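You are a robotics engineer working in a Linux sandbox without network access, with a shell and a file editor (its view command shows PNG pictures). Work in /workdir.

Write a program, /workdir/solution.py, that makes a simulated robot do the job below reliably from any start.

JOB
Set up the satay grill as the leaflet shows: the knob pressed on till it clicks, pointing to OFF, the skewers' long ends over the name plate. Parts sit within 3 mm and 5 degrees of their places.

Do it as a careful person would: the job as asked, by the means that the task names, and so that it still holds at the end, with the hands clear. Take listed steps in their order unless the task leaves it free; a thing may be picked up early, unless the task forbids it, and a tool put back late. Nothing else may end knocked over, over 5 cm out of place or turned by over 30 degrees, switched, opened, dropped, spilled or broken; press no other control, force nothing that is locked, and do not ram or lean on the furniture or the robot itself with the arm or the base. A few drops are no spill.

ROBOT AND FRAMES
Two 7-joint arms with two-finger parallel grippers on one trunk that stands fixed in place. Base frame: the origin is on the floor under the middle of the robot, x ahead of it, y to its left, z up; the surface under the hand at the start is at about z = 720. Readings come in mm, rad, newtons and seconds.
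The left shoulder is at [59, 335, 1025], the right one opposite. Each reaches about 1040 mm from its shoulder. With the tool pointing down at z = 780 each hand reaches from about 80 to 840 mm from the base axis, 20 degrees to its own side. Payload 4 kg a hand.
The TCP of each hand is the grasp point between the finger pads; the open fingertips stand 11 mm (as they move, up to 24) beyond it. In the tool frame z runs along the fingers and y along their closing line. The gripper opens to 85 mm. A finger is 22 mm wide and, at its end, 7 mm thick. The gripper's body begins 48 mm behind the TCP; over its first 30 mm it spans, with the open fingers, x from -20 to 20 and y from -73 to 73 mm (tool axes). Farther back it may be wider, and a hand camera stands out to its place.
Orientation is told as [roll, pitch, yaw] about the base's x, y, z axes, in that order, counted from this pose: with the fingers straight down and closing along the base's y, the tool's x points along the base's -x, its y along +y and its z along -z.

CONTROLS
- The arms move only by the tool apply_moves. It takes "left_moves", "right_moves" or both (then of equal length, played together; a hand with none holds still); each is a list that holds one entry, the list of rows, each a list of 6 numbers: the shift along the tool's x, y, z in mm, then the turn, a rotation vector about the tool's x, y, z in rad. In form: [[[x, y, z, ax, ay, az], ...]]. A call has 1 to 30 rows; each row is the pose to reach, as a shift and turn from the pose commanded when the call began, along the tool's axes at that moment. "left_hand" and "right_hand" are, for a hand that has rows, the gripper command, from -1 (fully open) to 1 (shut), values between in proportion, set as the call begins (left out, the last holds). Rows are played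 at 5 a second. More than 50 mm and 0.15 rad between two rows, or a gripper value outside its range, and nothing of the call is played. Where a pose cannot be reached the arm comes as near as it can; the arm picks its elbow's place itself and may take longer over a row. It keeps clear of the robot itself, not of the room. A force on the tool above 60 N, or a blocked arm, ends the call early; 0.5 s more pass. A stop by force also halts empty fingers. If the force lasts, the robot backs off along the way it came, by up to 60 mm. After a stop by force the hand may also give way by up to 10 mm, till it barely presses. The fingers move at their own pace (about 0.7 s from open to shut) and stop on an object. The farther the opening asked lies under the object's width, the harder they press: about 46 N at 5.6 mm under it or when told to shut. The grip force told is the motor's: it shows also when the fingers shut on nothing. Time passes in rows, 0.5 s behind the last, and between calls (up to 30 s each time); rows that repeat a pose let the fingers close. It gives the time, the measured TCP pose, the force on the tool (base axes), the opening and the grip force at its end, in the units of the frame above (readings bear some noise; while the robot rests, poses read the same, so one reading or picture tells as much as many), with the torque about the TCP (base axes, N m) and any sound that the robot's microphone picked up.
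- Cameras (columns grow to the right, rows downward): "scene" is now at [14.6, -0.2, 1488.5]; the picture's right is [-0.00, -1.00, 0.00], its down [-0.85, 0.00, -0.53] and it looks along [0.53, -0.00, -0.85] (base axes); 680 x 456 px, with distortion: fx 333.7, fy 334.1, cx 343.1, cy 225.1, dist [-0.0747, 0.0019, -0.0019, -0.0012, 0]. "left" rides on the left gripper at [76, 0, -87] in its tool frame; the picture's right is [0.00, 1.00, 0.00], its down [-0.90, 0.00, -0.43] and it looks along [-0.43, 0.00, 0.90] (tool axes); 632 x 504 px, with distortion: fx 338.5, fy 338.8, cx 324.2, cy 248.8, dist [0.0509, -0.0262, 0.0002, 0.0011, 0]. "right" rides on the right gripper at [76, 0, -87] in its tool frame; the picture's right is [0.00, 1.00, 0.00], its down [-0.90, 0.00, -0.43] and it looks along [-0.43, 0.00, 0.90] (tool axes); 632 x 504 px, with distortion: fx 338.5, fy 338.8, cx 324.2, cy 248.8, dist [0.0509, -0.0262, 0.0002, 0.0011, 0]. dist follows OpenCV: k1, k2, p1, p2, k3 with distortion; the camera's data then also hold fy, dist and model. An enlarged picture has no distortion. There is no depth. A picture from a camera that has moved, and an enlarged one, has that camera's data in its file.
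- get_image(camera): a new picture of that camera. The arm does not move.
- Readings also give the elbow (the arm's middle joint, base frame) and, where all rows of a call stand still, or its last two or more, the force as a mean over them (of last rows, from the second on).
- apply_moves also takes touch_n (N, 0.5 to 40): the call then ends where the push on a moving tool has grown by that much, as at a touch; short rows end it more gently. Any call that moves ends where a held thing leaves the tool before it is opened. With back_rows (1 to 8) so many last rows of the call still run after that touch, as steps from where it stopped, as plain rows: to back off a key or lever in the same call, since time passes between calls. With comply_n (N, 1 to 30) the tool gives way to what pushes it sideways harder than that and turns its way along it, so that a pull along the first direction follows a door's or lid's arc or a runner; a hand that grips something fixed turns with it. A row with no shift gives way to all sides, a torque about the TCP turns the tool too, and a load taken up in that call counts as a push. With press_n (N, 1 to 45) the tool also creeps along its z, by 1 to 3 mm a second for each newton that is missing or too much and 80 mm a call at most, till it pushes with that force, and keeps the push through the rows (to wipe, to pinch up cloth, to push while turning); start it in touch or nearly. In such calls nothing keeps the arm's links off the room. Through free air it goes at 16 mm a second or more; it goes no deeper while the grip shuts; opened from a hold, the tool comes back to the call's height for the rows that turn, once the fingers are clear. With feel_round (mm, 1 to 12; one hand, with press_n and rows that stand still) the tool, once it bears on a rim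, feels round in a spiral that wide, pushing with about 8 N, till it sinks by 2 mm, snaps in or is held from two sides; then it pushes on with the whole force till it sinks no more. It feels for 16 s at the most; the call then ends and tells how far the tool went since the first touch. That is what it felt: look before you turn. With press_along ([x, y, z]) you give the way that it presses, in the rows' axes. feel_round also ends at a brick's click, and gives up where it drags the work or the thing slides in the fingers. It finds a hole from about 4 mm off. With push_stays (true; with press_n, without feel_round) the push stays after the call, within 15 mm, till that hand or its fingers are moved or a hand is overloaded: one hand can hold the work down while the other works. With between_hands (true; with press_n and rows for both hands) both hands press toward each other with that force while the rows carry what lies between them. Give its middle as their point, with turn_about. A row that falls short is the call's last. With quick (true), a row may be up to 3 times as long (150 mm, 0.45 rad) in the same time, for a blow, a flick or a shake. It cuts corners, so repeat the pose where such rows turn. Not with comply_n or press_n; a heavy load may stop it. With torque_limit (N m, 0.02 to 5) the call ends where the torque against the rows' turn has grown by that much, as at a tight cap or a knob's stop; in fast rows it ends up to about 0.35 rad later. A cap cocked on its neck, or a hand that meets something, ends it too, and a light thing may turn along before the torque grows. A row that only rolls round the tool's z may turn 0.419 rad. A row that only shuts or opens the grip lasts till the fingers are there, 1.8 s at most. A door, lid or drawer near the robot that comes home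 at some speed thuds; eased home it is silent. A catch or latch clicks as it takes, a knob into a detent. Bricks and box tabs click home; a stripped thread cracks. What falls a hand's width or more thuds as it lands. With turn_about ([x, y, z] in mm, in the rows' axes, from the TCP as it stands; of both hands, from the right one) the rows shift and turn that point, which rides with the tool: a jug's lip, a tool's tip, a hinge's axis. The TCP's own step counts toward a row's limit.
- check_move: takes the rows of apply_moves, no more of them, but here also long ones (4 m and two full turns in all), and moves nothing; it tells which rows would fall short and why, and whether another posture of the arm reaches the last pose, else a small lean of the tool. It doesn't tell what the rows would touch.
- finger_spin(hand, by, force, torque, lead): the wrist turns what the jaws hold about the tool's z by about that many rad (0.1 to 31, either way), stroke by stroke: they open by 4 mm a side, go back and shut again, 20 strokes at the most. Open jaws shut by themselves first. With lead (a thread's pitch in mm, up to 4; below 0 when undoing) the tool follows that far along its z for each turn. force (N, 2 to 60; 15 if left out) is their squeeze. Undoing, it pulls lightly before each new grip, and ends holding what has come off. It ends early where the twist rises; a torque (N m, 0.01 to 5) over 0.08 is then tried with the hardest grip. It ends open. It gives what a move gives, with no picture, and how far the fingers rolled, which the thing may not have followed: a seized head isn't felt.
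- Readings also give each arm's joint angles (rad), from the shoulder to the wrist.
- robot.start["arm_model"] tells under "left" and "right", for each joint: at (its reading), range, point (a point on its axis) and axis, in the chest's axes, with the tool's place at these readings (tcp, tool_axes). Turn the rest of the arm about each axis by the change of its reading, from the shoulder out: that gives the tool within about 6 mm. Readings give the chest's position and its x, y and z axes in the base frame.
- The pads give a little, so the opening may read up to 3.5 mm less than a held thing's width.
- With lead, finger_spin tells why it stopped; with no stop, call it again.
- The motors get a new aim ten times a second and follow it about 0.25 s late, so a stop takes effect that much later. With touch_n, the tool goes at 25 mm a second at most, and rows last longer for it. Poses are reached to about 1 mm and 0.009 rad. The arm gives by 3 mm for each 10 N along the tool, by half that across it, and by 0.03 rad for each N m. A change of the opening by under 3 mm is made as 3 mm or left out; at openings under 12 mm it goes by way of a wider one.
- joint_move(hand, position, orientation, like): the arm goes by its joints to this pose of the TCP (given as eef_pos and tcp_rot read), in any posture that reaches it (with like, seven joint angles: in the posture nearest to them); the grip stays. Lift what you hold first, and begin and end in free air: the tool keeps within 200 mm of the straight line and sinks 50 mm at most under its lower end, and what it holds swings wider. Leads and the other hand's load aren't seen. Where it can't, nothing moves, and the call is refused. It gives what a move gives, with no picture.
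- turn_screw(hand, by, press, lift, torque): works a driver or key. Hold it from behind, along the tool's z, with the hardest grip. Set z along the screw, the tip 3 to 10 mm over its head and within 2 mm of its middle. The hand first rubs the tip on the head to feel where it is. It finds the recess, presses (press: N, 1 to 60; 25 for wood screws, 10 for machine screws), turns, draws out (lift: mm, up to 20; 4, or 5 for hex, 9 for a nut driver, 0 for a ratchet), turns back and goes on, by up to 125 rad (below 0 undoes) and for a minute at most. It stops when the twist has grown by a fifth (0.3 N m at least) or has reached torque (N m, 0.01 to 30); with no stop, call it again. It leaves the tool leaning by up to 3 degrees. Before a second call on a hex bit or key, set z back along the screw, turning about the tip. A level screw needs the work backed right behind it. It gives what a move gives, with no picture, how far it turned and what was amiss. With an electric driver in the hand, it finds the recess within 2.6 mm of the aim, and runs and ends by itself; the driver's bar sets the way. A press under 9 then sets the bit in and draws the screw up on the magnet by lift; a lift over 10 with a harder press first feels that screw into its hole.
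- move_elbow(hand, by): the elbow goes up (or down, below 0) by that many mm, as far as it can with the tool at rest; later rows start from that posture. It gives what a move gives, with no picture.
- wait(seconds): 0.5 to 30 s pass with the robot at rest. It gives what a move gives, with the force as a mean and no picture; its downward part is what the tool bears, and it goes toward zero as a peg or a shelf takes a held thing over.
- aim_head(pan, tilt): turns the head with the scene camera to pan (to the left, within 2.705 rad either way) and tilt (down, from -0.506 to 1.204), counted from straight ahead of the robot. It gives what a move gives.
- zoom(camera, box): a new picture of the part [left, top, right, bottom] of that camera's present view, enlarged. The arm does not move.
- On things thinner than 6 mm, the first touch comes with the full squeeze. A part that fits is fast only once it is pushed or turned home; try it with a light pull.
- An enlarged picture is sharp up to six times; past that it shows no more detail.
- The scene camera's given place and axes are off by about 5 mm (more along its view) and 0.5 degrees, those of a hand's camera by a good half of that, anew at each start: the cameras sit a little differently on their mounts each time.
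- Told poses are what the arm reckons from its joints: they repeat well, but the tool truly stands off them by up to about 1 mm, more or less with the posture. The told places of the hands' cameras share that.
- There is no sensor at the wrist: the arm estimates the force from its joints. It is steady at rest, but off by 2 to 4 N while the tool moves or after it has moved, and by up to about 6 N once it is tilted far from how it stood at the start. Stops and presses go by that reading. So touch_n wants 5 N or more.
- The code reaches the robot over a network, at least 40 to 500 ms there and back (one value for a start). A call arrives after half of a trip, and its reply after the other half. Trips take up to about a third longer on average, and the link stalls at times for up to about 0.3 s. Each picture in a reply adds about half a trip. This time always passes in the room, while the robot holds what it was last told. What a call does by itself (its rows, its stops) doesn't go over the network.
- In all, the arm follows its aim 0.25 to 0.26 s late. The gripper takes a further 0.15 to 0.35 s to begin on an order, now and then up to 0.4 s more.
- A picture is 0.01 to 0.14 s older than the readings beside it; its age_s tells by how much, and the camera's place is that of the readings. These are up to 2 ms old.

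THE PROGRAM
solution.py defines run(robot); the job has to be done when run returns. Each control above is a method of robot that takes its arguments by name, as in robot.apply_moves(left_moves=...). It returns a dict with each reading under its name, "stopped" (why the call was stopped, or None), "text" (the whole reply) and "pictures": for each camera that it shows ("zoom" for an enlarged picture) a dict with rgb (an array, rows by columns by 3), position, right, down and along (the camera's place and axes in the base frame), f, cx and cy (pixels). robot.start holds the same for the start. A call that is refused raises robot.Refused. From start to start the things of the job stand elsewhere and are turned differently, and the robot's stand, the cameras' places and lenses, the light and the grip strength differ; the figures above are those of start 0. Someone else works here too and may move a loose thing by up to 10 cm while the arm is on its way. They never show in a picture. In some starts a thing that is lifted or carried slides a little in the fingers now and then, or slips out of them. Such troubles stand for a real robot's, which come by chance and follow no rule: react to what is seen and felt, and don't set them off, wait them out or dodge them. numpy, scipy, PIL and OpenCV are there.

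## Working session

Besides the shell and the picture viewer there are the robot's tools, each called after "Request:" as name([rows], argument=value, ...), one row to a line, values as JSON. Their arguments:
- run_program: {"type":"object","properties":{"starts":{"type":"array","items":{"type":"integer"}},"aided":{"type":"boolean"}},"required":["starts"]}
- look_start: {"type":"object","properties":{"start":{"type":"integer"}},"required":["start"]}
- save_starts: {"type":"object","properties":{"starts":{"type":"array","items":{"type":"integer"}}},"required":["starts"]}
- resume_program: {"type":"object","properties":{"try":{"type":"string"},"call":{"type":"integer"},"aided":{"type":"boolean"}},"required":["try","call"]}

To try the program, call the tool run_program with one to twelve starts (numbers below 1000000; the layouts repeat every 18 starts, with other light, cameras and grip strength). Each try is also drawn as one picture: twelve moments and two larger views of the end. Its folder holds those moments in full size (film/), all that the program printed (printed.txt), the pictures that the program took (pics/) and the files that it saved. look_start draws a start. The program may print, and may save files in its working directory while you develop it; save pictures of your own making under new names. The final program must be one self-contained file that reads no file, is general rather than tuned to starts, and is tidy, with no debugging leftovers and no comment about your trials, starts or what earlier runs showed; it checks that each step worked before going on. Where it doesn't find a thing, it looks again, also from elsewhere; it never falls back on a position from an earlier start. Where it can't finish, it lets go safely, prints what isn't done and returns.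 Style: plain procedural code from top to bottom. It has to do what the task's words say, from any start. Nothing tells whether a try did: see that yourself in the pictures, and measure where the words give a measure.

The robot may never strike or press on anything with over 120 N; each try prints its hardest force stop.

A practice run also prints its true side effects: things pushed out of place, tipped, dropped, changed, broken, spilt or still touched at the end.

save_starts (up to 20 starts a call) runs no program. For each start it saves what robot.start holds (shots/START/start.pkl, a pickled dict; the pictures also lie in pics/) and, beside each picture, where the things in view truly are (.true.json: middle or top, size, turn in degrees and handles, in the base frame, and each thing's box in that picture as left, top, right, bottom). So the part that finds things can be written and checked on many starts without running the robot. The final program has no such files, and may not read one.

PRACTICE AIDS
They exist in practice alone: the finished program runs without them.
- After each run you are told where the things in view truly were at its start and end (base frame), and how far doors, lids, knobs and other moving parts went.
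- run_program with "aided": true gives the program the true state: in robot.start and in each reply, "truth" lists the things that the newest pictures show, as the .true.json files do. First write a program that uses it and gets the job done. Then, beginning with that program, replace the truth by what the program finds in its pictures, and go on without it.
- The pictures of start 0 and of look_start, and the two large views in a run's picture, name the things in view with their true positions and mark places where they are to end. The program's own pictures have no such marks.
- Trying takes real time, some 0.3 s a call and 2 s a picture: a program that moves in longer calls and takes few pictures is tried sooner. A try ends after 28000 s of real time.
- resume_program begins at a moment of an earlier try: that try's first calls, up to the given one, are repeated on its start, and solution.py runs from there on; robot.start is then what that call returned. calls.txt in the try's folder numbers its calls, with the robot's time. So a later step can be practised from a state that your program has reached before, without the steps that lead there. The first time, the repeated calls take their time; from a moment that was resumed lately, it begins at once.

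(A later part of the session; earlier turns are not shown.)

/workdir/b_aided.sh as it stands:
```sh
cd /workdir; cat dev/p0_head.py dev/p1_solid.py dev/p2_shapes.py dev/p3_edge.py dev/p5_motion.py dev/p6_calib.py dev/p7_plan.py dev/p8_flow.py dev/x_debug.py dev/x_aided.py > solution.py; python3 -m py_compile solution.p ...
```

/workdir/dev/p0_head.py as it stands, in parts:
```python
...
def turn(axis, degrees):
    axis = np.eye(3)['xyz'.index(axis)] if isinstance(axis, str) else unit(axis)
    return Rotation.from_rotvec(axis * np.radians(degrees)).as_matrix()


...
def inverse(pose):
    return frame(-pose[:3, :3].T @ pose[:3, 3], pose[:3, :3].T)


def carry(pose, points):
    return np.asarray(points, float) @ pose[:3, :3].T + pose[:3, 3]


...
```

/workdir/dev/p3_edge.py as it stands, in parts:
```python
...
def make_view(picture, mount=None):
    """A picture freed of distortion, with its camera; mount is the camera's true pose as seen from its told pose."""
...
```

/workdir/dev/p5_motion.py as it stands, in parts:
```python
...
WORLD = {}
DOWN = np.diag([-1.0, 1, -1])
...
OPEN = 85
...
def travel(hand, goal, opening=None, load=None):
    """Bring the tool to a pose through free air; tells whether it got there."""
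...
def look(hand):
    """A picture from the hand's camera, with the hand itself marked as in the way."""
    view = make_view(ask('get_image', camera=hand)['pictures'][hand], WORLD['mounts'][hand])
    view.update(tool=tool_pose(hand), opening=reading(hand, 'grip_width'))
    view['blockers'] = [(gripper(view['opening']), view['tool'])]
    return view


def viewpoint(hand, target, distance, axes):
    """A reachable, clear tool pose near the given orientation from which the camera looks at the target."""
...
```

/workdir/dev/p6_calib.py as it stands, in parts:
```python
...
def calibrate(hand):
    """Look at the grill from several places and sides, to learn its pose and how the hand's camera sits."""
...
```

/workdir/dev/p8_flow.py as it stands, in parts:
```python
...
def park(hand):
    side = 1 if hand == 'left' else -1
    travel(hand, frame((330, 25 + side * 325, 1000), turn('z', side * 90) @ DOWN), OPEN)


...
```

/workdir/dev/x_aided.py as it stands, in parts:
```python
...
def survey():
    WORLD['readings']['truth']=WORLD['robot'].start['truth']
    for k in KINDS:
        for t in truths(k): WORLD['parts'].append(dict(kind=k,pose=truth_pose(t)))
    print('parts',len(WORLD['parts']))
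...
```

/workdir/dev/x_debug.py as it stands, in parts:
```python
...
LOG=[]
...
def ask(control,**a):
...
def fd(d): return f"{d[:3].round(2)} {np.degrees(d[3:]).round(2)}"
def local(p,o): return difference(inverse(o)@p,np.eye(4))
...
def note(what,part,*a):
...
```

```bash
cd /workdir; cat dev/p6_calib.py dev/p7_plan.py; cat dev/x_debug.py dev/x_aided.py dev/util.py dev/show.py
```

```text
# ---------------------------------------------------------------- the grill's place and the cameras' mounts

def fit_mount(views, grill):
    """Find the grill in each view by itself; then the camera's mount and the level grill's pose that explain them all."""
    model, sightings = SHAPES['grill'], []
    for view in views:
        pose = align([view], model, grill, (5, 5, 2.5, 0.3, 0.3, 0.7))
        pose = align([view], model, pose, (1.5, 1.5, 1.5, 0.4, 0.4, 0.4))
        if agreement([view], model, pose)[0] > 0.45:
            sightings.append((view['told'], inverse(view['pose']) @ pose))

    def unpack(x):
        return nudged(np.eye(4), x[:6]), nudged(grill, np.r_[x[6:9], 0, 0, x[9]])

    def misfit(x):
        mount, pose = unpack(x)
        misses = [difference(told @ mount @ seen, pose) / np.repeat([0.5, 0.0012], 3) for told, seen in sightings]
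        return np.concatenate(misses + [x / np.r_[[2.5] * 3, [0.005] * 3, 20, 20, 3, 0.05]])

    return (*unpack(least_squares(misfit, np.zeros(10), loss='soft_l1', f_scale=2).x), len(sightings))


def calibrate(hand):
    """Look at the grill from several places and sides, to learn its pose and how the hand's camera sits."""
    side, views = (1 if hand == 'left' else -1), []
    for yaw, pitch, x, y in ((90, 0, 0, 60), (135, 25, 0, 0), (180, 0, -40, 140), (180, 25, -40, -60), (270, 0, 0, 0)):
        axes = WORLD['grill'][:3, :3] @ turn('z', side * yaw) @ turn('y', pitch) @ DOWN
        travel(hand, viewpoint(hand, carry(WORLD['grill'], (x, side * y - 20, 70)), 290, axes), OPEN)
        views.append(look(hand))
    WORLD['mounts'][hand], WORLD['grill'], count = fit_mount(views, WORLD['grill'])
    return views


# ---------------------------------------------------------------- planning grasps

# width: between the pads; floor: the fingertips' lowest level; spots: places along x, with their costs;
# round: any roll about x holds; distance: from which the part is looked at; stations: heights over its seat to check at;
# entry: the way down from the last station, as (shift along the grill's x, height, degrees of roll about the grill's y).
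KINDS = dict(
    liner=dict(hand='right', width=12, floor=6, spots={0: 0, 20: 6, -20: 6}, round=False, distance=220,
               stations=(78,), entry=[(0, 20, 0)]),
    burner=dict(hand='right', width=16, floor=-7, spots={20: 0, 0: 4, 40: 5, -20: 12}, round=True, distance=230,
                stations=(60, 20), entry=[(0, 15, 0)]),
    tent=dict(hand='right', width=6, floor=18.5, spots={0: 0}, round=False, distance=190,
              stations=(42,), entry=[(2, 40, -10), (2, 32, -10), (-0.6, 21, -10), (-0.4, 12, -10), (0, 4, 0)]),
    rail=dict(hand='right', width=10, floor=4, spots={0: 0, 25: 8, -25: 8}, round=False, distance=230,
              stations=(22,), entry=[(0, 16, 0)]),
    knob=dict(hand='right', width=12, floor=14.5, spots={0: 0}, round=False, distance=170,
              stations=(20,), entry=[(0, 15, 0)]),
    skewer=dict(hand='left', width=3.5, floor=-4.5, spots={83: 0, 95: 6}, round=True, distance=210,
                stations=(24,), entry=[(0, 14, 0)]))


def seats():
    """The parts in the leaflet's order, each with its pose in the grill frame."""
    across, back = turn('z', -90), turn('z', 180)
    return ([('liner', frame((0, 0, 20), across)), ('burner', frame((0, 0, 50), across))]
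            + [('tent', frame((0, y, 58), across)) for y in (84, 0, -84)]
            + [('rail', frame((x, 0, 85), across)) for x in (62, -62)]
            + [('knob', frame((-60, -172.2, 80.5)))]
            + [('skewer', frame((0, y, 102.75), back)) for y in (-95, -57, -19, 19, 57, 95)])


def twins(kind, pose):
    """The poses in which the part looks and fits the same."""
    return [pose, pose @ frame(axes=turn('z', 180))] if kind in ('liner', 'tent', 'rail') else [pose]


def grip_pose(kind, spot, side, lean, roll):
    """The tool's pose in the part's frame: its camera towards side * x, leaning about the closing line, rolled about x."""
    about = KINDS[kind]
    axes = turn('y', lean) @ turn('z', 90 + 90 * side) @ DOWN
    centre = 0 if about['round'] else about['floor'] + 6
    tips = (spot, 0, about['floor'] - centre + 7 * abs(np.sin(np.radians(lean))))
    return frame((0, 0, centre), turn('x', roll)) @ frame(tips, axes) @ frame((0, 0, -fingertip(about['width'])))


def strain(hand, pose, rise):
    """A cost for tool poses near the end of the arm's reach or the wrist's range."""
    spare = min(spare_reach(hand, pose), spare_reach(hand, shifted(pose, (0, 0, rise))))
    twist = abs(coordinates(hand, pose)[1])
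    return 0.5 * max(0, 30 - spare) + 20 * max(0, 10 - spare) + 0.04 * twist + 0.4 * max(0, twist - 135) + 3 * max(0, twist - 160)


def crowding(gap):
    return 1.5 * max(0, 5 - gap) + 30 * max(0, 1.5 - gap)


def plan_grasp(part, goal):
    """The best way to take the part so that it can be set down at the goal, or None."""
    kind, about = part['kind'], KINDS[part['kind']]
    hand, around = about['hand'], obstacles(part)
    options = []
    for spot, side, lean, roll in itertools.product(about['spots'], (1, -1), (0, 10, -10, 20, -20, 30, -30), (0, 8, -8, 16, -16, 24, -24)):
        take = part['pose'] @ grip_pose(kind, spot, side, lean, roll)
        grip = grip_pose(kind, spot, side, lean, roll if about['round'] else 0)
        cost = about['spots'][spot] + 0.5 * abs(lean) + (0.3 if about['round'] else 0.8) * abs(roll) + strain(hand, take, 40)
        cost += {'burner': 10, 'knob': 15, 'skewer': 60}.get(kind, 0) * (side != (-1 if kind == 'skewer' else 1))
        for end in twins(kind, goal):
            options.append((cost + strain(hand, end @ grip, about['stations'][0]), take, grip, end))
    best, best_cost = None, 150
    for cost, take, grip, end in sorted(options, key=lambda option: option[0]):
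        if cost >= best_cost:
            break
        for margin in (11, 7):
            opening = about['width'] + margin
            total = cost + (11 - margin) + crowding(min(clearance(gripper(opening), take @ frame((0, 0, -back)), around) for back in (0, 12)))
            if total < best_cost:
                total += crowding(clearance(gripper(about['width'] + 8), end @ grip, around))
            if total < best_cost:
                best, best_cost = dict(take=take, grip=grip, goal=end, opening=opening, cost=total), total
    return best

import pickle,time
LOG=[]
NAMES={'drip liner':'liner','burner tube':'burner','flame tent':'tent','notched rail':'rail','grill knob':'knob','satay skewer':'skewer','grill body':'grill'}
_ask=ask
def ask(control,**a):
    r=_ask(control,**a)
    extra=[l for l in r['text'].split('\n') if not l.startswith(('t:','left_','right_','chest','head pan','left joints','right joints'))]
    if control=='apply_moves':
        h='left' if 'left_moves' in a else 'right'
        print(f"   [{r['t']:.1f}] {h} n={len(a[h+'_moves'][0])} { {k:(round(v,2) if isinstance(v,float) else v) for k,v in a.items() if not k.endswith('moves')} } pos",r[h+'_eef_pos'],'rot',r[h+'_tcp_rot'],'F',r[h+'_wrist_force'],'w',r[h+'_grip_width'],r[h+'_grasp_force'],'elb',r[h+'_elbow'][1],'j7',r[h+'_joint angles'][6],extra or '')
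    elif control not in('get_image','zoom'): print('   ',control,a,extra,r.get('right_elbow'))
    if r.get('pictures'):
        for c,p in r['pictures'].items():
            LOG.append(dict(p,cam=a.get('camera',c),st={k:v for k,v in WORLD['readings'].items() if k not in('pictures','text','truth','arm_model')},truth=r.get('truth'),tag='',
              parts=[dict(q) for q in WORLD['parts']],grill=WORLD.get('grill'),mounts=dict(WORLD['mounts'])))
    return r
def truth_pose(t,tiltdir=0):
    k=NAMES[t['name']];off=dict(liner=(0,0,-9),burner=(-.5,0,3),tent=(0,0,-16),rail=(0,0,-13),knob=(0,0,-14),skewer=(-19.4,0,0),grill=(0,40,-49))[k]
    return frame(t['centre'],turn([np.cos(tiltdir),np.sin(tiltdir),0],0 if k=='skewer' else t['tilt'])@turn('z',t['yaw']+dict(skewer=-90,grill=90,knob=90).get(k,0)))@frame(off)
def truths(kind):
    T=WORLD['readings'].get('truth') or []
    if isinstance(T,dict): T=T['things']
    return [t for t in T if NAMES.get(t['name'])==kind]
def fmt(p): return f"{p[:3,3].round(1)} yaw {heading(p):.2f} tilt {angle_between(p[:3,2],(0,0,1)):.1f}"
def fd(d): return f"{d[:3].round(2)} {np.degrees(d[3:]).round(2)}"
def local(p,o): return difference(inverse(o)@p,np.eye(4))
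def near_truth(kind,p):
    c=carry(p,SHAPES[kind]['box'].mean(0));ts=truths(kind)
    if not ts: return 'no truth'
    t=min(ts,key=lambda t:np.linalg.norm(t['centre']-c));return f"est-truth {(c-t['centre']).round(1)} truth {t['centre']} {t['yaw']} {t['tilt']}"
def note(what,part,*a):
    kind=part['kind'] if part else ''
    if LOG and what in('hover','held','grill','located'):
        LOG[-1]['tag']+=f' {kind} {what}';LOG[-1].setdefault('fits',{})[what]=(kind,part['pose'] if what=='located' else a[1],[i for i,p in enumerate(WORLD['parts']) if p is part][0])
    head=f"{kind} {what} #{len(LOG)-1}"
    if what=='cal': print(head,a[0],fmt(WORLD['grill']),fd(difference(WORLD['mounts'][a[0]],np.eye(4))))
    elif what=='hover': print(head,fd(local(a[1],part['pose'])),np.round(agreement([a[0]],SHAPES[kind],a[1],things(part)),2),near_truth(kind,a[1]))
    elif what=='held': print(head,fd(local(a[1],a[0]['tool']@part['held'])),np.round(agreement([a[0]],SHAPES[kind],a[1],things(part)),2),near_truth(kind,a[1]))
    elif what=='grill': print(head,fd(local(a[1],WORLD['grill'])),np.round(agreement([a[0]],SHAPES['grill'],a[1],a[2]),2))
    elif what=='located': print('==',head,fd(local(a[0],np.eye(4))),near_truth(kind,part['pose']),'cpu',round(time.process_time()-T0[0],1))
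    elif what in('down','pressed'): print(head,fd(local(a[0],np.eye(4))))
    elif what=='plan': print(head,a[0] and (round(a[0]['cost'],1),fd(difference(a[0]['take'],frame(axes=DOWN))),a[0]['opening']))
    else: print(head,*a)
T0=[0]
_run=run
def run(robot):
    np.set_printoptions(suppress=True,linewidth=200);T0[0]=time.process_time()
    try: _run(robot)
    finally: pickle.dump(LOG,open('log.pkl','wb'))

def find_grill():
    b=truths('burner')[0]['centre'];return frame((b[0]+196+3,b[1]-34.3-2,735))
def survey():
    WORLD['readings']['truth']=WORLD['robot'].start['truth']
    for k in KINDS:
        for t in truths(k): WORLD['parts'].append(dict(kind=k,pose=truth_pose(t)))
    print('parts',len(WORLD['parts']))
def shows(views,part,pose):
    c=carry(pose,SHAPES[part['kind']]['box'].mean(0))
    return any(np.linalg.norm(t['centre']-c)<6 for t in truths(part['kind']))
def locate(part,seat):
    kind=part['kind'];about=KINDS[kind];hand=about['hand'];model=SHAPES[kind]
    for k in range(4):
        plan=plan_grasp(part,WORLD['grill']@seat) if not sits(part,seat,WORLD['grill'],6) else None
        axes=plan['take'][:3,:3] if plan else aim(hand)[:3,:3]
        travel(hand,viewpoint(hand,carry(part['pose'],model['box'].mean(0)),about['distance'],axes),OPEN)
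        v=look(hand)
        def free(): return [t for t in truths(kind) if not any(p is not part and np.linalg.norm(p['pose'][:2,3]-truth_pose(t)[:2,3])<12 for p in WORLD['parts'] if p['kind']==kind)]
        ts=free()
        if not ts:
            print('NOT SEEN');park(hand);ask('get_image',camera='scene');ts=free()
            if not ts: return None
        t=min(ts,key=lambda t:np.linalg.norm(truth_pose(t)[:3,3]-part['pose'][:3,3]))
        moved=np.linalg.norm(truth_pose(t)[:2,3]-part['pose'][:2,3])
        if moved<25: break
        part['pose']=truth_pose(t);print('MOVED',moved,t)
    if t['tilt']>3 and kind!='skewer':
        c=[align([v],model,truth_pose(t,a),(2,2,2,5,5,5),things(part)) for a in np.arange(16)*np.pi/8]
        part['pose']=max(c,key=lambda p:agreement([v],model,p,things(part))[0]);print('TILTED',t,fmt(part['pose']))
    else: part['pose']=align([v],model,truth_pose(t),(3,3,.7,.3,.3,2),things(part))
    return v
import sys,pickle,json,os,time
from PIL import Image
def load(*names):
    for f in names: exec(open(f'/workdir/dev/{f}.py').read(),globals())
R0=np.diag([-1.,1,-1]) if 'np' in globals() else None
def toolpose(st,cam):
    return frame(st[cam+'_eef_pos'],Rotation.from_euler('xyz',st[cam+'_tcp_rot']).as_matrix()@np.diag([-1.,1,-1]))
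def draw(view,items,sc=1.5,hull=False,text=None):
    im=cv2.resize(view['rgb'].astype(np.uint8),None,fx=sc,fy=sc,interpolation=cv2.INTER_CUBIC)
    for m,T in items:
        if hull:
            u,d=project(view,carry(T,m['hull']));U=u[d>0]
        else:
            idx=outline_points(view,m,T,[o for o in items if o[1] is not T])
            if len(idx)==0: continue
            U=project(view,carry(T,m['points'][idx]))[0]
        for u in U:
            u=(u+.5)*sc-.5
            if abs(u).max()<5000: cv2.circle(im,(int(u[0]*16),int(u[1]*16)),10,(0,255,0),-1,cv2.LINE_AA,4)
    if text: cv2.putText(im,text,(3,12),0,.45,(0,255,255),1,cv2.LINE_AA)
    return im
def sheet(ims,cols,out='/workdir/pics/m.png'):
    h=max(i.shape[0] for i in ims);w=max(i.shape[1] for i in ims)
    W=np.zeros((h*((len(ims)+cols-1)//cols),w*cols,3),np.uint8)
    for k,i in enumerate(ims): W[h*(k//cols):h*(k//cols)+i.shape[0],w*(k%cols):w*(k%cols)+i.shape[1]]=i
    Image.fromarray(W).save(out)
import pickle,sys,numpy as np
from PIL import Image,ImageDraw
L=pickle.load(open(sys.argv[1]+'/log.pkl','rb'))
cols=int(sys.argv[2]);sc=float(sys.argv[3])
if len(sys.argv)==4: print([(i,p['tag']) for i,p in enumerate(L)]);sys.exit()
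ims=[]
for i in map(int,sys.argv[4:]):
    im=Image.fromarray(L[i]['rgb']);im=im.resize((int(im.width*sc),int(im.height*sc)),Image.LANCZOS);ImageDraw.Draw(im).text((3,3),f"{i} {L[i]['tag']}",fill=(0,255,255));ims.append(im)
w=max(i.width for i in ims);h=max(i.height for i in ims)
W=Image.new('RGB',(w*cols,h*((len(ims)+cols-1)//cols)))
for k,i in enumerate(ims): W.paste(i,(w*(k%cols),h*(k//cols)))
W.save('/workdir/pics/m.png')
```

```bash
cd /workdir; cat dev/p8_flow.py
```

```text
# ---------------------------------------------------------------- picking up and setting down

HOVER = 42


def holds(part):
    about = KINDS[part['kind']]
    return abs(reading(about['hand'], 'grip_width') - about['width']) < min(2.5, about['width'] / 2)


def let_go(hand, opening):
    """Open the fingers a little and draw them out along their own line."""
    set_opening(hand, opening)
    creep(hand, [aim(hand) @ frame((0, 0, -HOVER))], 6, 15)


def pick(part, plan):
    """Take the part and lift it, unless it has left its place; tells whether the hand holds it."""
    about, model = KINDS[part['kind']], SHAPES[part['kind']]
    hand, grip = about['hand'], inverse(part['pose']) @ plan['take']
    set_opening(hand, plan['opening'])
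    if not travel(hand, plan['take'] @ frame((0, 0, -HOVER)), plan['opening']):
        return False
    view = look(hand)
    pose = align([view], model, part['pose'], (1, 1, 0.4, 0.2, 0.2, 0.3), things(part))
    note('hover', part, view, pose)
    if not shows([view], part, pose):
        return False
    take = pose @ grip
    settle(hand, take @ frame((0, 0, -24)))
    creep(hand, [take], 4)
    off = inverse(take) @ tool_pose(hand)
    if off[2, 3] > -3:
        set_opening(hand, 0)
    if off[2, 3] > -3 and holds(part):
        part['pose'], part['held'] = pose, inverse(plan['grip'] @ frame(off[:3, 3] * (1, 0, 1)))
        part['fast'] = bool(creep(hand, [shifted(aim(hand), (0, 0, HOVER))], 5, 12)['stopped'])
        if not part['fast'] and follow_hold(part, look(hand)):
            return True
    let_go(hand, plan['opening'])
    return False


def follow_hold(part, view):
    """Learn from the picture how the part lies in the fingers now; tells whether it is still there."""
    if not holds(part):
        note('LOST', part)
        return False
    kind, model = part['kind'], SHAPES[part['kind']]
    doubt = (0.3, 0.7, 0.3, 0.1, 0.2, 0.3) if kind == 'skewer' else (3, 0.7, 3, 2 if kind == 'burner' else 0.1, 3, 0.2)
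    pose = align([view], model, view['tool'] @ part['held'], doubt, things(part))
    note('held', part, view, pose)
    part['held'] = inverse(view['tool']) @ pose
    return True


def grill_in(view, part, pose):
    """The grill's pose as this view has it, with the part at the given pose."""
    around = things(part)[1:] + [(SHAPES[part['kind']], pose)]
    grill = align([view], SHAPES['grill'], WORLD['grill'], (1.2, 1.2, 0.5, 0.05, 0.05, 0.25), around)
    note('grill', part, view, grill, around)
    return grill


def over_seat(grill, seat, shift, height, roll):
    return grill @ frame(seat[:3, 3] + (shift, 0, height), turn('y', roll) @ seat[:3, :3])


def press_home(hand):
    """Push the knob down its shaft, ever harder, till it is heard to snap on."""
    for force in (20, 32, 45):
        if re.search('snap|click', play(hand, [aim(hand)] * 10, press_n=force)['text']):
            return True
    start = aim(hand)
    rows = straight(start, shifted(start, (0, 0, -16)), 2)
    return bool(re.search('snap|click', play(hand, rows + rows[-1:] * 4 + rows[::-2] + [start])['text']))


def deliver(part, seat):
    """Carry the held part over its seat and lower it in; tells whether it went in."""
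    kind, about = part['kind'], KINDS[part['kind']]
    hand, grill = about['hand'], WORLD['grill']
    if not travel(hand, over_seat(grill, seat, 0, about['stations'][0], 0) @ inverse(part['held']), load=part):
        return False
    for attempt in range(4):
        for height in about['stations'][-1 if attempt else 0:]:
            creep(hand, [over_seat(grill, seat, 0, height, 0) @ inverse(part['held'])], 5)
            view = look(hand)
            if not follow_hold(part, view):
                return False
            grill = grill_in(view, part, view['tool'] @ part['held'])
        way = [over_seat(grill, seat, *point) @ inverse(part['held']) for point in about['entry'] + [(0, -0.5, 0)]]
        settle(hand, way[0])
        creep(hand, way[1:])
        rest = (inverse(grill @ seat) @ tool_pose(hand) @ part['held'])[2, 3]
        note('down', part, inverse(grill @ seat) @ tool_pose(hand) @ part['held'])
        if kind == 'knob' and rest < 7:
            part['fast'] = press_home(hand)
            note('pressed', part, inverse(grill @ seat) @ tool_pose(hand) @ part['held'])
            return True
        if rest < 2.5:
            return holds(part)
        creep(hand, [pose for pose in way[:0:-1] if pose[2, 3] > aim(hand)[2, 3]] + way[:1], 5, 15)
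    return False


def put_back(part):
    """Set the held part down where it was taken from."""
    hand = KINDS[part['kind']]['hand']
    place = part['pose'] @ inverse(part['held'])
    if travel(hand, shifted(place, (0, 0, HOVER)), load=part):
        creep(hand, [shifted(place, (0, 0, -1))], 4)


def sits(part, seat, grill, slack=2.2):
    misses = [difference(inverse(end) @ part['pose'], np.eye(4)) for end in twins(part['kind'], grill @ seat)]
    counted = (0 if part['kind'] == 'skewer' else 1, 1, 1)
    return any(np.linalg.norm(miss[:3]) < slack and np.linalg.norm(miss[3:] * counted) < np.radians(1.6 * slack) for miss in misses)


def fit_part(part, seat):
    """Bring one part to its seat, checking with the camera after each go; tells whether it sits."""
    about = KINDS[part['kind']]
    hand = about['hand']
    for attempt in range(4):
        view = locate(part, seat)
        if view is None:
            return False
        grill = grill_in(view, part, part['pose']) if sits(part, seat, WORLD['grill'], 6) else WORLD['grill']
        note('located', part, inverse(grill @ seat) @ part['pose'])
        if sits(part, seat, grill) and (part['kind'] != 'knob' or part['fast']):
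            return True
        plan = plan_grasp(part, WORLD['grill'] @ seat) if attempt < 3 else None
        note('plan', part, plan)
        if plan is None:
            return False
        if pick(part, plan):
            if deliver(part, inverse(WORLD['grill']) @ plan['goal']):
                part['pose'] = plan['goal']
            elif holds(part):
                put_back(part)
            let_go(hand, about['width'] + 9)
    return False


def park(hand):
    side = 1 if hand == 'left' else -1
    travel(hand, frame((330, 25 + side * 325, 1000), turn('z', side * 90) @ DOWN), OPEN)


def run(robot):
    WORLD.update(robot=robot, readings=dict(robot.start), arms=measure_arms(robot.start), parts=[],
                 mounts=dict(left=np.eye(4), right=np.eye(4)))
    WORLD['aims'] = {hand: tool_pose(hand) for hand in ('left', 'right')}
    WORLD['grill'] = WORLD['bench'] = find_grill()
    park('right')
    calibrate('left')
    note('cal', None, 'left')
    park('left')
    calibrate('right')
    note('cal', None, 'right')
    WORLD['bench'] = WORLD['grill']
    survey()
    busy = 'right'
    for kind, seat in seats():
        if KINDS[kind]['hand'] != busy:
            park(busy)
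            busy = KINDS[kind]['hand']
        part = min((p for p in WORLD['parts'] if p['kind'] == kind and 'seat' not in p), key=lambda p: p['pose'][0, 3])
        part['seat'] = seat
        if not fit_part(part, seat):
            print('NOT DONE', kind)
    park(busy)
```

```bash
cd /workdir; ls runs runs/009_start3 shots/0 shots/0/pics; grep -n "skewer located\|NOT DONE" runs/009_start3/printed.txt | head -40; cat shots/0/pics/*scene*.true.json | head -c 3000
```

```text
runs:
002_start0
003_start2
004_start0
005_start0
006_start5
007_start5
008_start5
009_start1
009_start2
009_start3
009_start5

runs/009_start3:
calls.txt
film
film.png
log.pkl
pics
printed.txt
solution.py

shots/0:
pics
start.pkl

shots/0/pics:
000_left.json
000_left.png
000_left.true.json
000_right.json
000_right.png
000_right.true.json
000_scene.json
000_scene.png
000_scene.true.json
242:== skewer located #53 [ 174.46 -420.56  -90.88] [ 0.04 -0.04 90.11] est-truth [0.5 1.3 0.3] truth [410.0, 300.0, 748.0] 0.0 0 cpu 37.0
265:== skewer located #57 [ 0.12 -0.25 -2.48] [-0.   -0.02 -0.32] est-truth [0.7 0.4 0. ] truth [565.0, -100.0, 837.0] -90.0 0 cpu 38.1
289:== skewer located #61 [-0.76 -0.77 -2.61] [-0.    0.02 -0.3 ] est-truth [ 0.5 -0.3 -0.1] truth [566.0, -99.0, 837.0] -90.0 0 cpu 38.9
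312:== skewer located #65 [-0.16  0.12 -2.52] [-0.  -0.  -0.3] est-truth [-0.2  0.1 -0. ] truth [566.0, -100.0, 837.0] -90.0 3 cpu 39.8
314:NOT DONE skewer
316:== skewer located #66 [ 124.38 -382.73  -90.81] [ 0.05 -0.06 90.13] est-truth [0.6 1.4 0.4] truth [460.0, 300.0, 748.0] 0.0 0 cpu 40.0
340:== skewer located #70 [ 2.07 -0.56 -2.21] [-0.01 -0.06 -0.05] est-truth [-1.4  0.6  0.1] truth [565.0, -62.0, 837.0] -90.0 0 cpu 41.3
364:== skewer located #74 [-0.78 -0.25 -2.21] [-0.01 -0.08 -0.21] est-truth [-0.5  0.1  0.2] truth [567.0, -62.0, 837.0] -90.0 0 cpu 42.0
387:== skewer located #78 [-1.55 -0.3  -2.22] [-0.01 -0.01 -0.33] est-truth [ 1.  0. -0.] truth [566.0, -62.0, 837.0] -90.0 6 cpu 42.8
389:NOT DONE skewer
391:== skewer located #79 [  74.63 -344.54  -90.84] [ 0.05 -0.05 90.12] est-truth [0.3 1.2 0.3] truth [510.0, 300.0, 748.0] 0.0 0 cpu 43.0
415:== skewer located #83 [ 0.08 -0.37 -2.25] [-0.   -0.02 -0.02] est-truth [-0.4 -0.2  0. ] truth [566.0, -24.0, 837.0] -90.0 0 cpu 44.1
438:== skewer located #87 [ 0.28 -0.86 -1.98] [ 0.   -0.04  0.24] est-truth [-0.7  0.6  0.1] truth [566.0, -24.0, 837.0] -90.0 0 cpu 44.8
440:== skewer located #88 [  24.63 -306.44  -90.77] [ 0.06 -0.06 90.05] est-truth [0.3 1.  0.4] truth [560.0, 300.0, 748.0] 0.0 0 cpu 45.0
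465:== skewer located #92 [-0.3  -0.68 -2.46] [-0.    0.03 -0.12] est-truth [ 0.3  0.5 -0.2] truth [566.0, 14.0, 837.0] -90.0 0 cpu 46.3
487:== skewer located #96 [ 1.42  0.07 -2.17] [-0.   -0.   -0.27] est-truth [-0.8 -0.1 -0. ] truth [565.0, 14.0, 837.0] -90.0 0 cpu 47.0
511:== skewer located #100 [-1.12 -0.9  -1.98] [-0.   -0.09 -0.19] est-truth [-0.1  0.8  0.3] truth [567.0, 14.0, 837.0] -90.0 26 cpu 47.6
513:NOT DONE skewer
515:== skewer located #101 [ -25.36 -268.33  -90.8 ] [ 0.06 -0.06 90.1 ] est-truth [0.3 0.9 0.4] truth [610.0, 300.0, 748.0] 0.0 0 cpu 47.8
539:== skewer located #105 [ 0.04 -0.48 -2.65] [-0.    0.01  0.36] est-truth [ 0.1  0.1 -0.1] truth [566.0, 52.0, 837.0] -90.0 0 cpu 48.8
562:== skewer located #109 [ 0.22 -0.56 -2.55] [-0.   -0.04 -0.25] est-truth [-1.2  0.2  0.1] truth [567.0, 52.0, 837.0] -90.0 0 cpu 49.3
586:== skewer located #113 [-1.58 -0.71 -2.63] [-0.    0.02  0.2 ] est-truth [-0.5  0.4 -0.1] truth [568.0, 52.0, 837.0] -90.0 0 cpu 49.9
588:NOT DONE skewer
590:== skewer located #114 [ -75.14 -230.85  -90.84] [ 0.05 -0.05 90.06] est-truth [0.1 1.3 0.3] truth [660.0, 300.0, 748.0] 0.0 0 cpu 50.2
611:== skewer located #118 [ 1.06 -0.1  -2.41] [-0.   -0.06 -0.16] est-truth [-1.  -0.1  0.1] truth [566.0, 90.0, 837.0] -90.0 0 cpu 51.0
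632:== skewer located #122 [-1.02 -0.67 -2.59] [-0.    0.02 -0.26] est-truth [ 0.1  0.4 -0.1] truth [567.0, 90.0, 837.0] -90.0 0 cpu 51.6
654:== skewer located #126 [ 0.64 -0.1  -2.42] [-0.   -0.06 -0.39] est-truth [-0.6  0.1  0.1] truth [566.0, 90.0, 837.0] -90.0 1 cpu 52.2
656:NOT DONE skewer
{"time_s": 0.0, "things": [{"name": "drip liner", "centre": [581.0, -442.0, 744.0], "size": [198.0, 78.0, 19.0], "yaw": 168.0, "tilt": 0, "foot_top_z": [735.0, 754.0], "box": [483, 161, 515, 221]}, {"name": "burner tube", "centre": [389.0, 30.0, 756.0], "size": [248.0, 19.0, 22.0], "yaw": -90.0, "tilt": 0, "foot_top_z": [745.0, 767.0], "box": [280, 243, 382, 254]}, {"name": "flame tent", "centre": [400.0, -271.0, 751.0], "size": [76.0, 108.0, 32.0], "yaw": 77.0, "tilt": 8, "foot_top_z": [726.0, 776.0], "box": [433, 225, 466, 271]}, {"name": "flame tent", "centre": [535.0, -301.0, 751.0], "size": [76.0, 108.0, 32.0], "yaw": 0.0, "tilt": 0, "foot_top_z": [735.0, 767.0], "box": [431, 189, 474, 216]}, {"name": "flame tent", "centre": [645.0, -301.0, 751.0], "size": [76.0, 108.0, 32.0], "yaw": 0.0, "tilt": 0, "foot_top_z": [735.0, 767.0], "box": [425, 159, 466, 184]}, {"name": "notched rail", "centre": [476.0, 20.0, 748.0], "size": [262.0, 13.0, 26.0], "yaw": -90.0, "tilt": 0, "foot_top_z": [735.0, 761.0], "box": [285, 216, 386, 225]}, {"name": "notched rail", "centre": [433.0, 20.0, 748.0], "size": [262.0, 13.0, 26.0], "yaw": -90.0, "tilt": 0, "foot_top_z": [735.0, 761.0], "box": [284, 231, 387, 240]}, {"name": "satay skewer", "centre": [410.0, 300.0, 748.0], "size": [18.0, 191.0, 18.0], "yaw": 0.0, "tilt": 0, "foot_top_z": [739.0, 757.0], "box": [189, 239, 262, 247]}, {"name": "satay skewer", "centre": [460.0, 300.0, 748.0], "size": [18.0, 191.0, 18.0], "yaw": 0.0, "tilt": 0, "foot_top_z":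 [739.0, 757.0], "box": [192, 222, 264, 230]}, {"name": "satay skewer", "centre": [510.0, 300.0, 748.0], "size": [18.0, 191.0, 18.0], "yaw": 0.0, "tilt": 0, "foot_top_z": [739.0, 757.0], "box": [196, 207, 266, 214]}, {"name": "satay skewer", "centre": [560.0, 300.0, 748.0], "size": [18.0, 191.0, 18.0], "yaw": 0.0, "tilt": 0, "foot_top_z": [739.0, 757.0], "box": [202, 192, 269, 199]}, {"name": "satay skewer", "centre": [610.0, 300.0, 748.0], "size": [18.0, 191.0, 18.0], "yaw": 0.0, "tilt": 0, "foot_top_z": [739.0, 757.0], "box": [205, 178, 271, 185]}, {"name": "satay skewer", "centre": [660.0, 300.0, 748.0], "size": [18.0, 191.0, 18.0], "yaw": 0.0, "tilt": 0, "foot_top_z": [739.0, 757.0], "box": [209, 164, 273, 171]}, {"name": "grill knob", "centre": [356.0, -143.0, 742.0], "size": [36.0, 35.0, 28.0], "yaw": 113.0, "tilt": 38, "foot_top_z": [716.0, 768.0], "box": [393, 255, 409, 272]}, {"name": "grill body", "centre": [585.0, -44.0, 784.0], "size": [344.0, 210.0, 98.0], "yaw": -90.0, "tilt": 0, "foot_top_z": [735.0, 833.0], "box": [292, 143, 430, 218]}, {"name": "grill board", "centre": [535.0, -30.0, 739.0], "size": [880.0, 330.0, 38.0], "yaw": -90.0, "tilt": 0, "foot_top_z": [720.0, 758.0], "box": [180, 160, 527, 261]}]}
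```

View /workdir/start0/pics/000_scene.png

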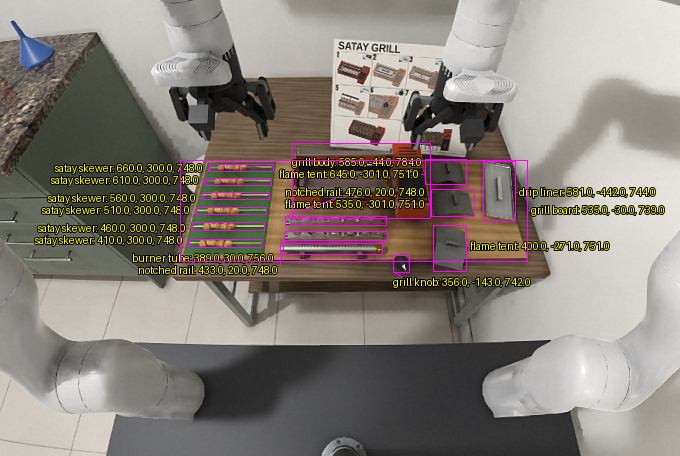

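```bash
cd /workdir; ls runs/002_start0 runs/002_start0/pics runs/003_start2/pics | head -120 | tr '\n' ' '; echo; cat runs/003_start2/solution.py | head -70; python3 dev/show.py runs/009_start1 1 1 | head -c 1500
```

```text
runs/002_start0: calls.txt film film.png pics printed.txt solution.py  runs/002_start0/pics: 000_left.json 000_left.png 000_right.json 000_right.png 000_scene.json 000_scene.png 002_zoom.json 002_zoom.png 003_zoom.json 003_zoom.png 004_zoom.json 004_zoom.png 005_zoom.json 005_zoom.png 006_zoom.json 006_zoom.png 007_zoom.json 007_zoom.png 008_zoom.json 008_zoom.png 009_zoom.json 009_zoom.png 011_zoom.json 011_zoom.png 012_zoom.json 012_zoom.png 013_zoom.json 013_zoom.png  runs/003_start2/pics: 000_left.json 000_left.png 000_right.json 000_right.png 000_scene.json 000_scene.png 
[(0, ''), (1, ''), (2, ''), (3, ''), (4, ''), (5, ''), (6, ''), (7, ''), (8, ''), (9, ''), (10, ' liner located'), (11, ' liner hover'), (12, ' liner held'), (13, ' liner held liner grill'), (14, ' liner grill liner located'), (15, ' burner located'), (16, ' burner hover'), (17, ' burner held'), (18, ' burner held burner grill'), (19, ' burner held burner grill'), (20, ' burner grill burner located'), (21, ' tent located'), (22, ' tent hover'), (23, ''), (24, ' tent located'), (25, ' tent hover'), (26, ' tent held'), (27, ' tent held tent grill'), (28, ' tent grill tent located'), (29, ' tent located'), (30, ' tent hover'), (31, ' tent held'), (32, ' tent held tent grill'), (33, ' tent grill tent located'), (34, ' tent located'), (35, ' tent hover'), (36, ' tent held'), (37, ' tent held tent grill'), (38, ' tent grill tent located'), (39, ' rail located'), (40, ' rail hover'), (41, ' rail held'), (42, ' rail held rail grill'), (43, ' rail grill rail located'), (44, ' rail located'),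 (45, ' rail hover'), (46, ' rail held'), (47, ' rail held rail grill'), (48, ' rail grill rail located'), (49, ' knob located'), (50, ' knob hover'), (51, ' knob held'), (52, ' knob held knob grill'), (53, ' knob grill knob located'), (54, ' skewer located'), (55, ' skewer hover'), (56, ' skewer held'), (57, ' skewer held skewer grill'), (58, ' skewer grill skewer located'), (59, ' skewer located'), (60, ' skewer hover'), (61, ' skewer held'), (62, ' skewer held skewer grill'), (63, ' skewer grillcat: runs/003_start2/solution.py: No such file or directory
```

```bash
cd /workdir; python3 dev/show.py runs/009_start1 4 0.6 0 1 2 3 4 5 6 7 8 9 10 11
```

```text
(no output)
```

View /workdir/pics/m.png

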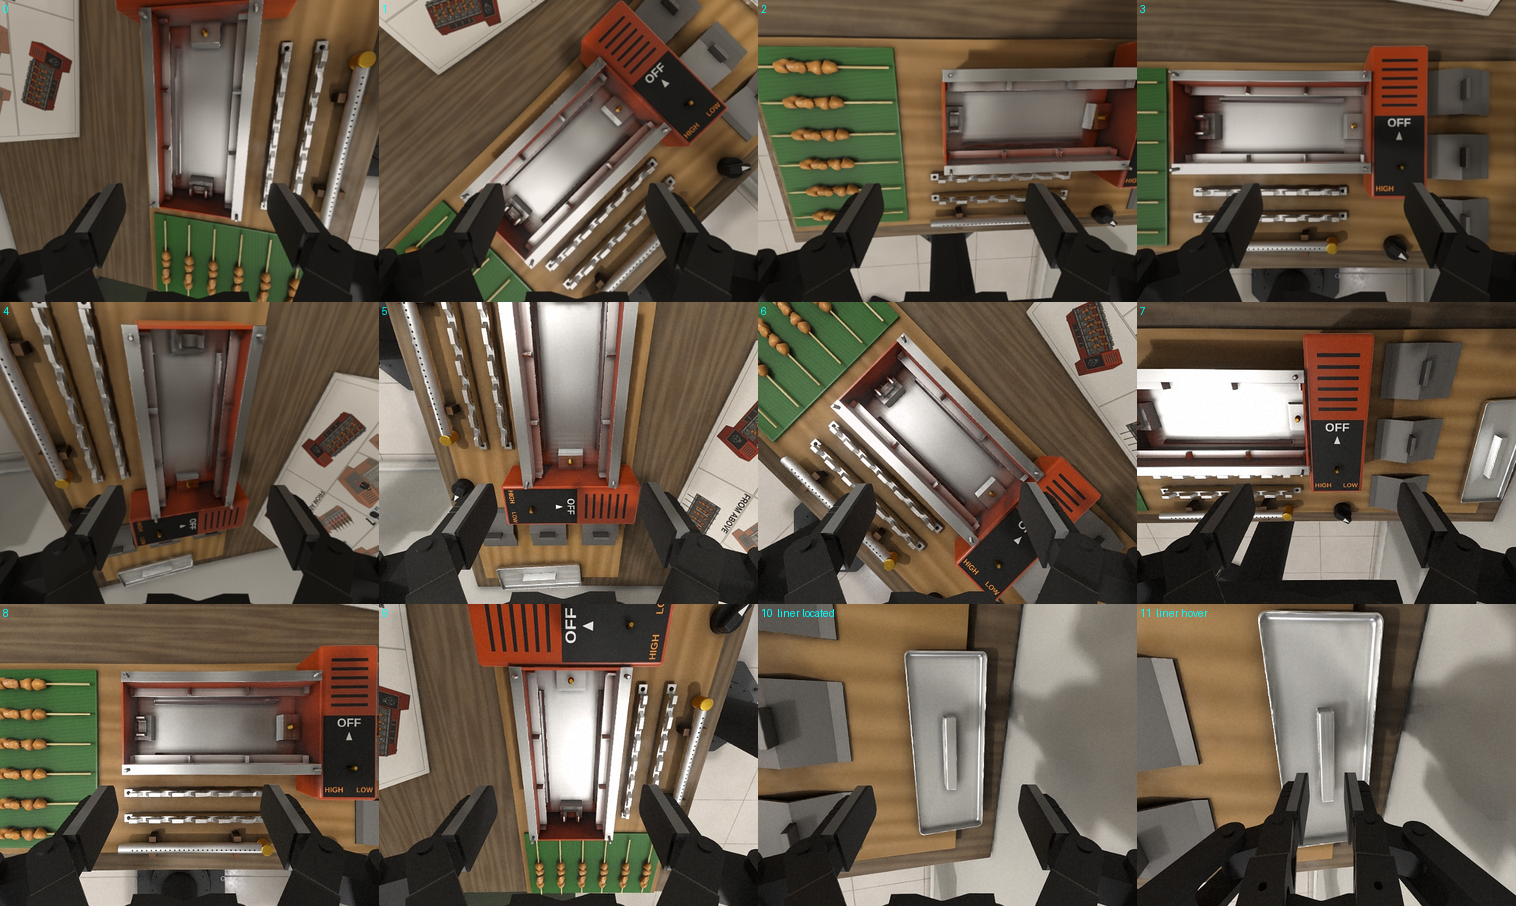

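```bash
cd /workdir; python3 - <<'E'
import re
s=open('dev/p7_plan.py').read().replace('102.75','102');open('dev/p7_plan.py','w').write(s)
s=open('dev/p8_flow.py').read()
s=s.replace("""    counted = (0 if part['kind'] == 'skewer' else 1, 1, 1)
    return any(np.linalg.norm(miss[:3]) < slack and np.linalg.norm(miss[3:] * counted) < np.radians(1.6 * slack) for miss in misses)""",
"""    counted = np.array([1, 1, 0.5, 0, 1, 1]) if part['kind'] == 'skewer' else 1
    return any(np.linalg.norm(miss[:3]) < slack and np.linalg.norm(miss[3:]) < np.radians(1.6 * slack) for miss in np.array(misses) * counted)""")
s=s.replace("""    park('right')
    calibrate('left')""","""    park('right')
    park('left')
    gather()
    calibrate('left')""")
s=s.replace("""    calibrate('left')
    note('cal', None, 'left')
""","""    calibrate('left')
    note('cal', None, 'left')
    gather_hand('left')
""").replace("""    WORLD['bench'] = WORLD['grill']
    survey()""","""    WORLD['bench'] = WORLD['grill']
    gather_hand('right')
    survey()""")
open('dev/p8_flow.py','w').write(s)
s=open('dev/x_debug.py').read()
s=s.replace("LOG=[]\n","""LOG=[]
import builtins
LOGF=[]
def print(*a,loud=False):
    if not LOGF: LOGF.append(open('log.txt','w'))
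    builtins.print(*a,file=LOGF[0],flush=True)
    if loud or (a and isinstance(a[0],str) and re.match('NOT|MOVED|Not|Done|.* LOST|.* SLID',a[0])): builtins.print(*[str(x)[:90] for x in a])
""")
s=s.replace("""    elif what=='held': print(""","""    elif what=='held':
        d=local(a[1],a[0]['tool']@part['held'])
        if np.linalg.norm(d[:3])>2.5 or np.linalg.norm(d[3:])>.05: print(kind+' SLID',len(LOG)-1,fd(d))
        print(""")
open('dev/x_debug.py','w').write(s)
open('dev/x_aided.py','a').write('''
def gather():
    p=ask('get_image',camera='scene')['pictures']['scene'];v=make_view(p)
    K=np.array([[p['f'],0,p['cx']],[0,p['f'],p['cy']],[0,0,1]])
    for y,w in((-20,75),(-330,75),(290,75),(-20,200)):
        c=K@carry(inverse(v['told']),carry(WORLD['grill'],(-50,y,20)));c=c[:2]/c[2]
        ask('zoom',camera='scene',box=[int(c[0]-w),int(c[1]-w*.8),int(c[0]+w),int(c[1]+w*.8)])
def gather_hand(hand):
    for yaw,x,y in dict(left=[(180,-70,290),(90,-70,290)],right=[(180,-130,0),(180,-80,-330),(90,-80,-330)])[hand]:
        travel(hand,viewpoint(hand,carry(WORLD['grill'],(x,y,10)),380,turn('z',yaw)@turn('y',20)@DOWN),OPEN);look(hand)
''')
E
sh b_aided.sh
```

```text
(no output)
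```

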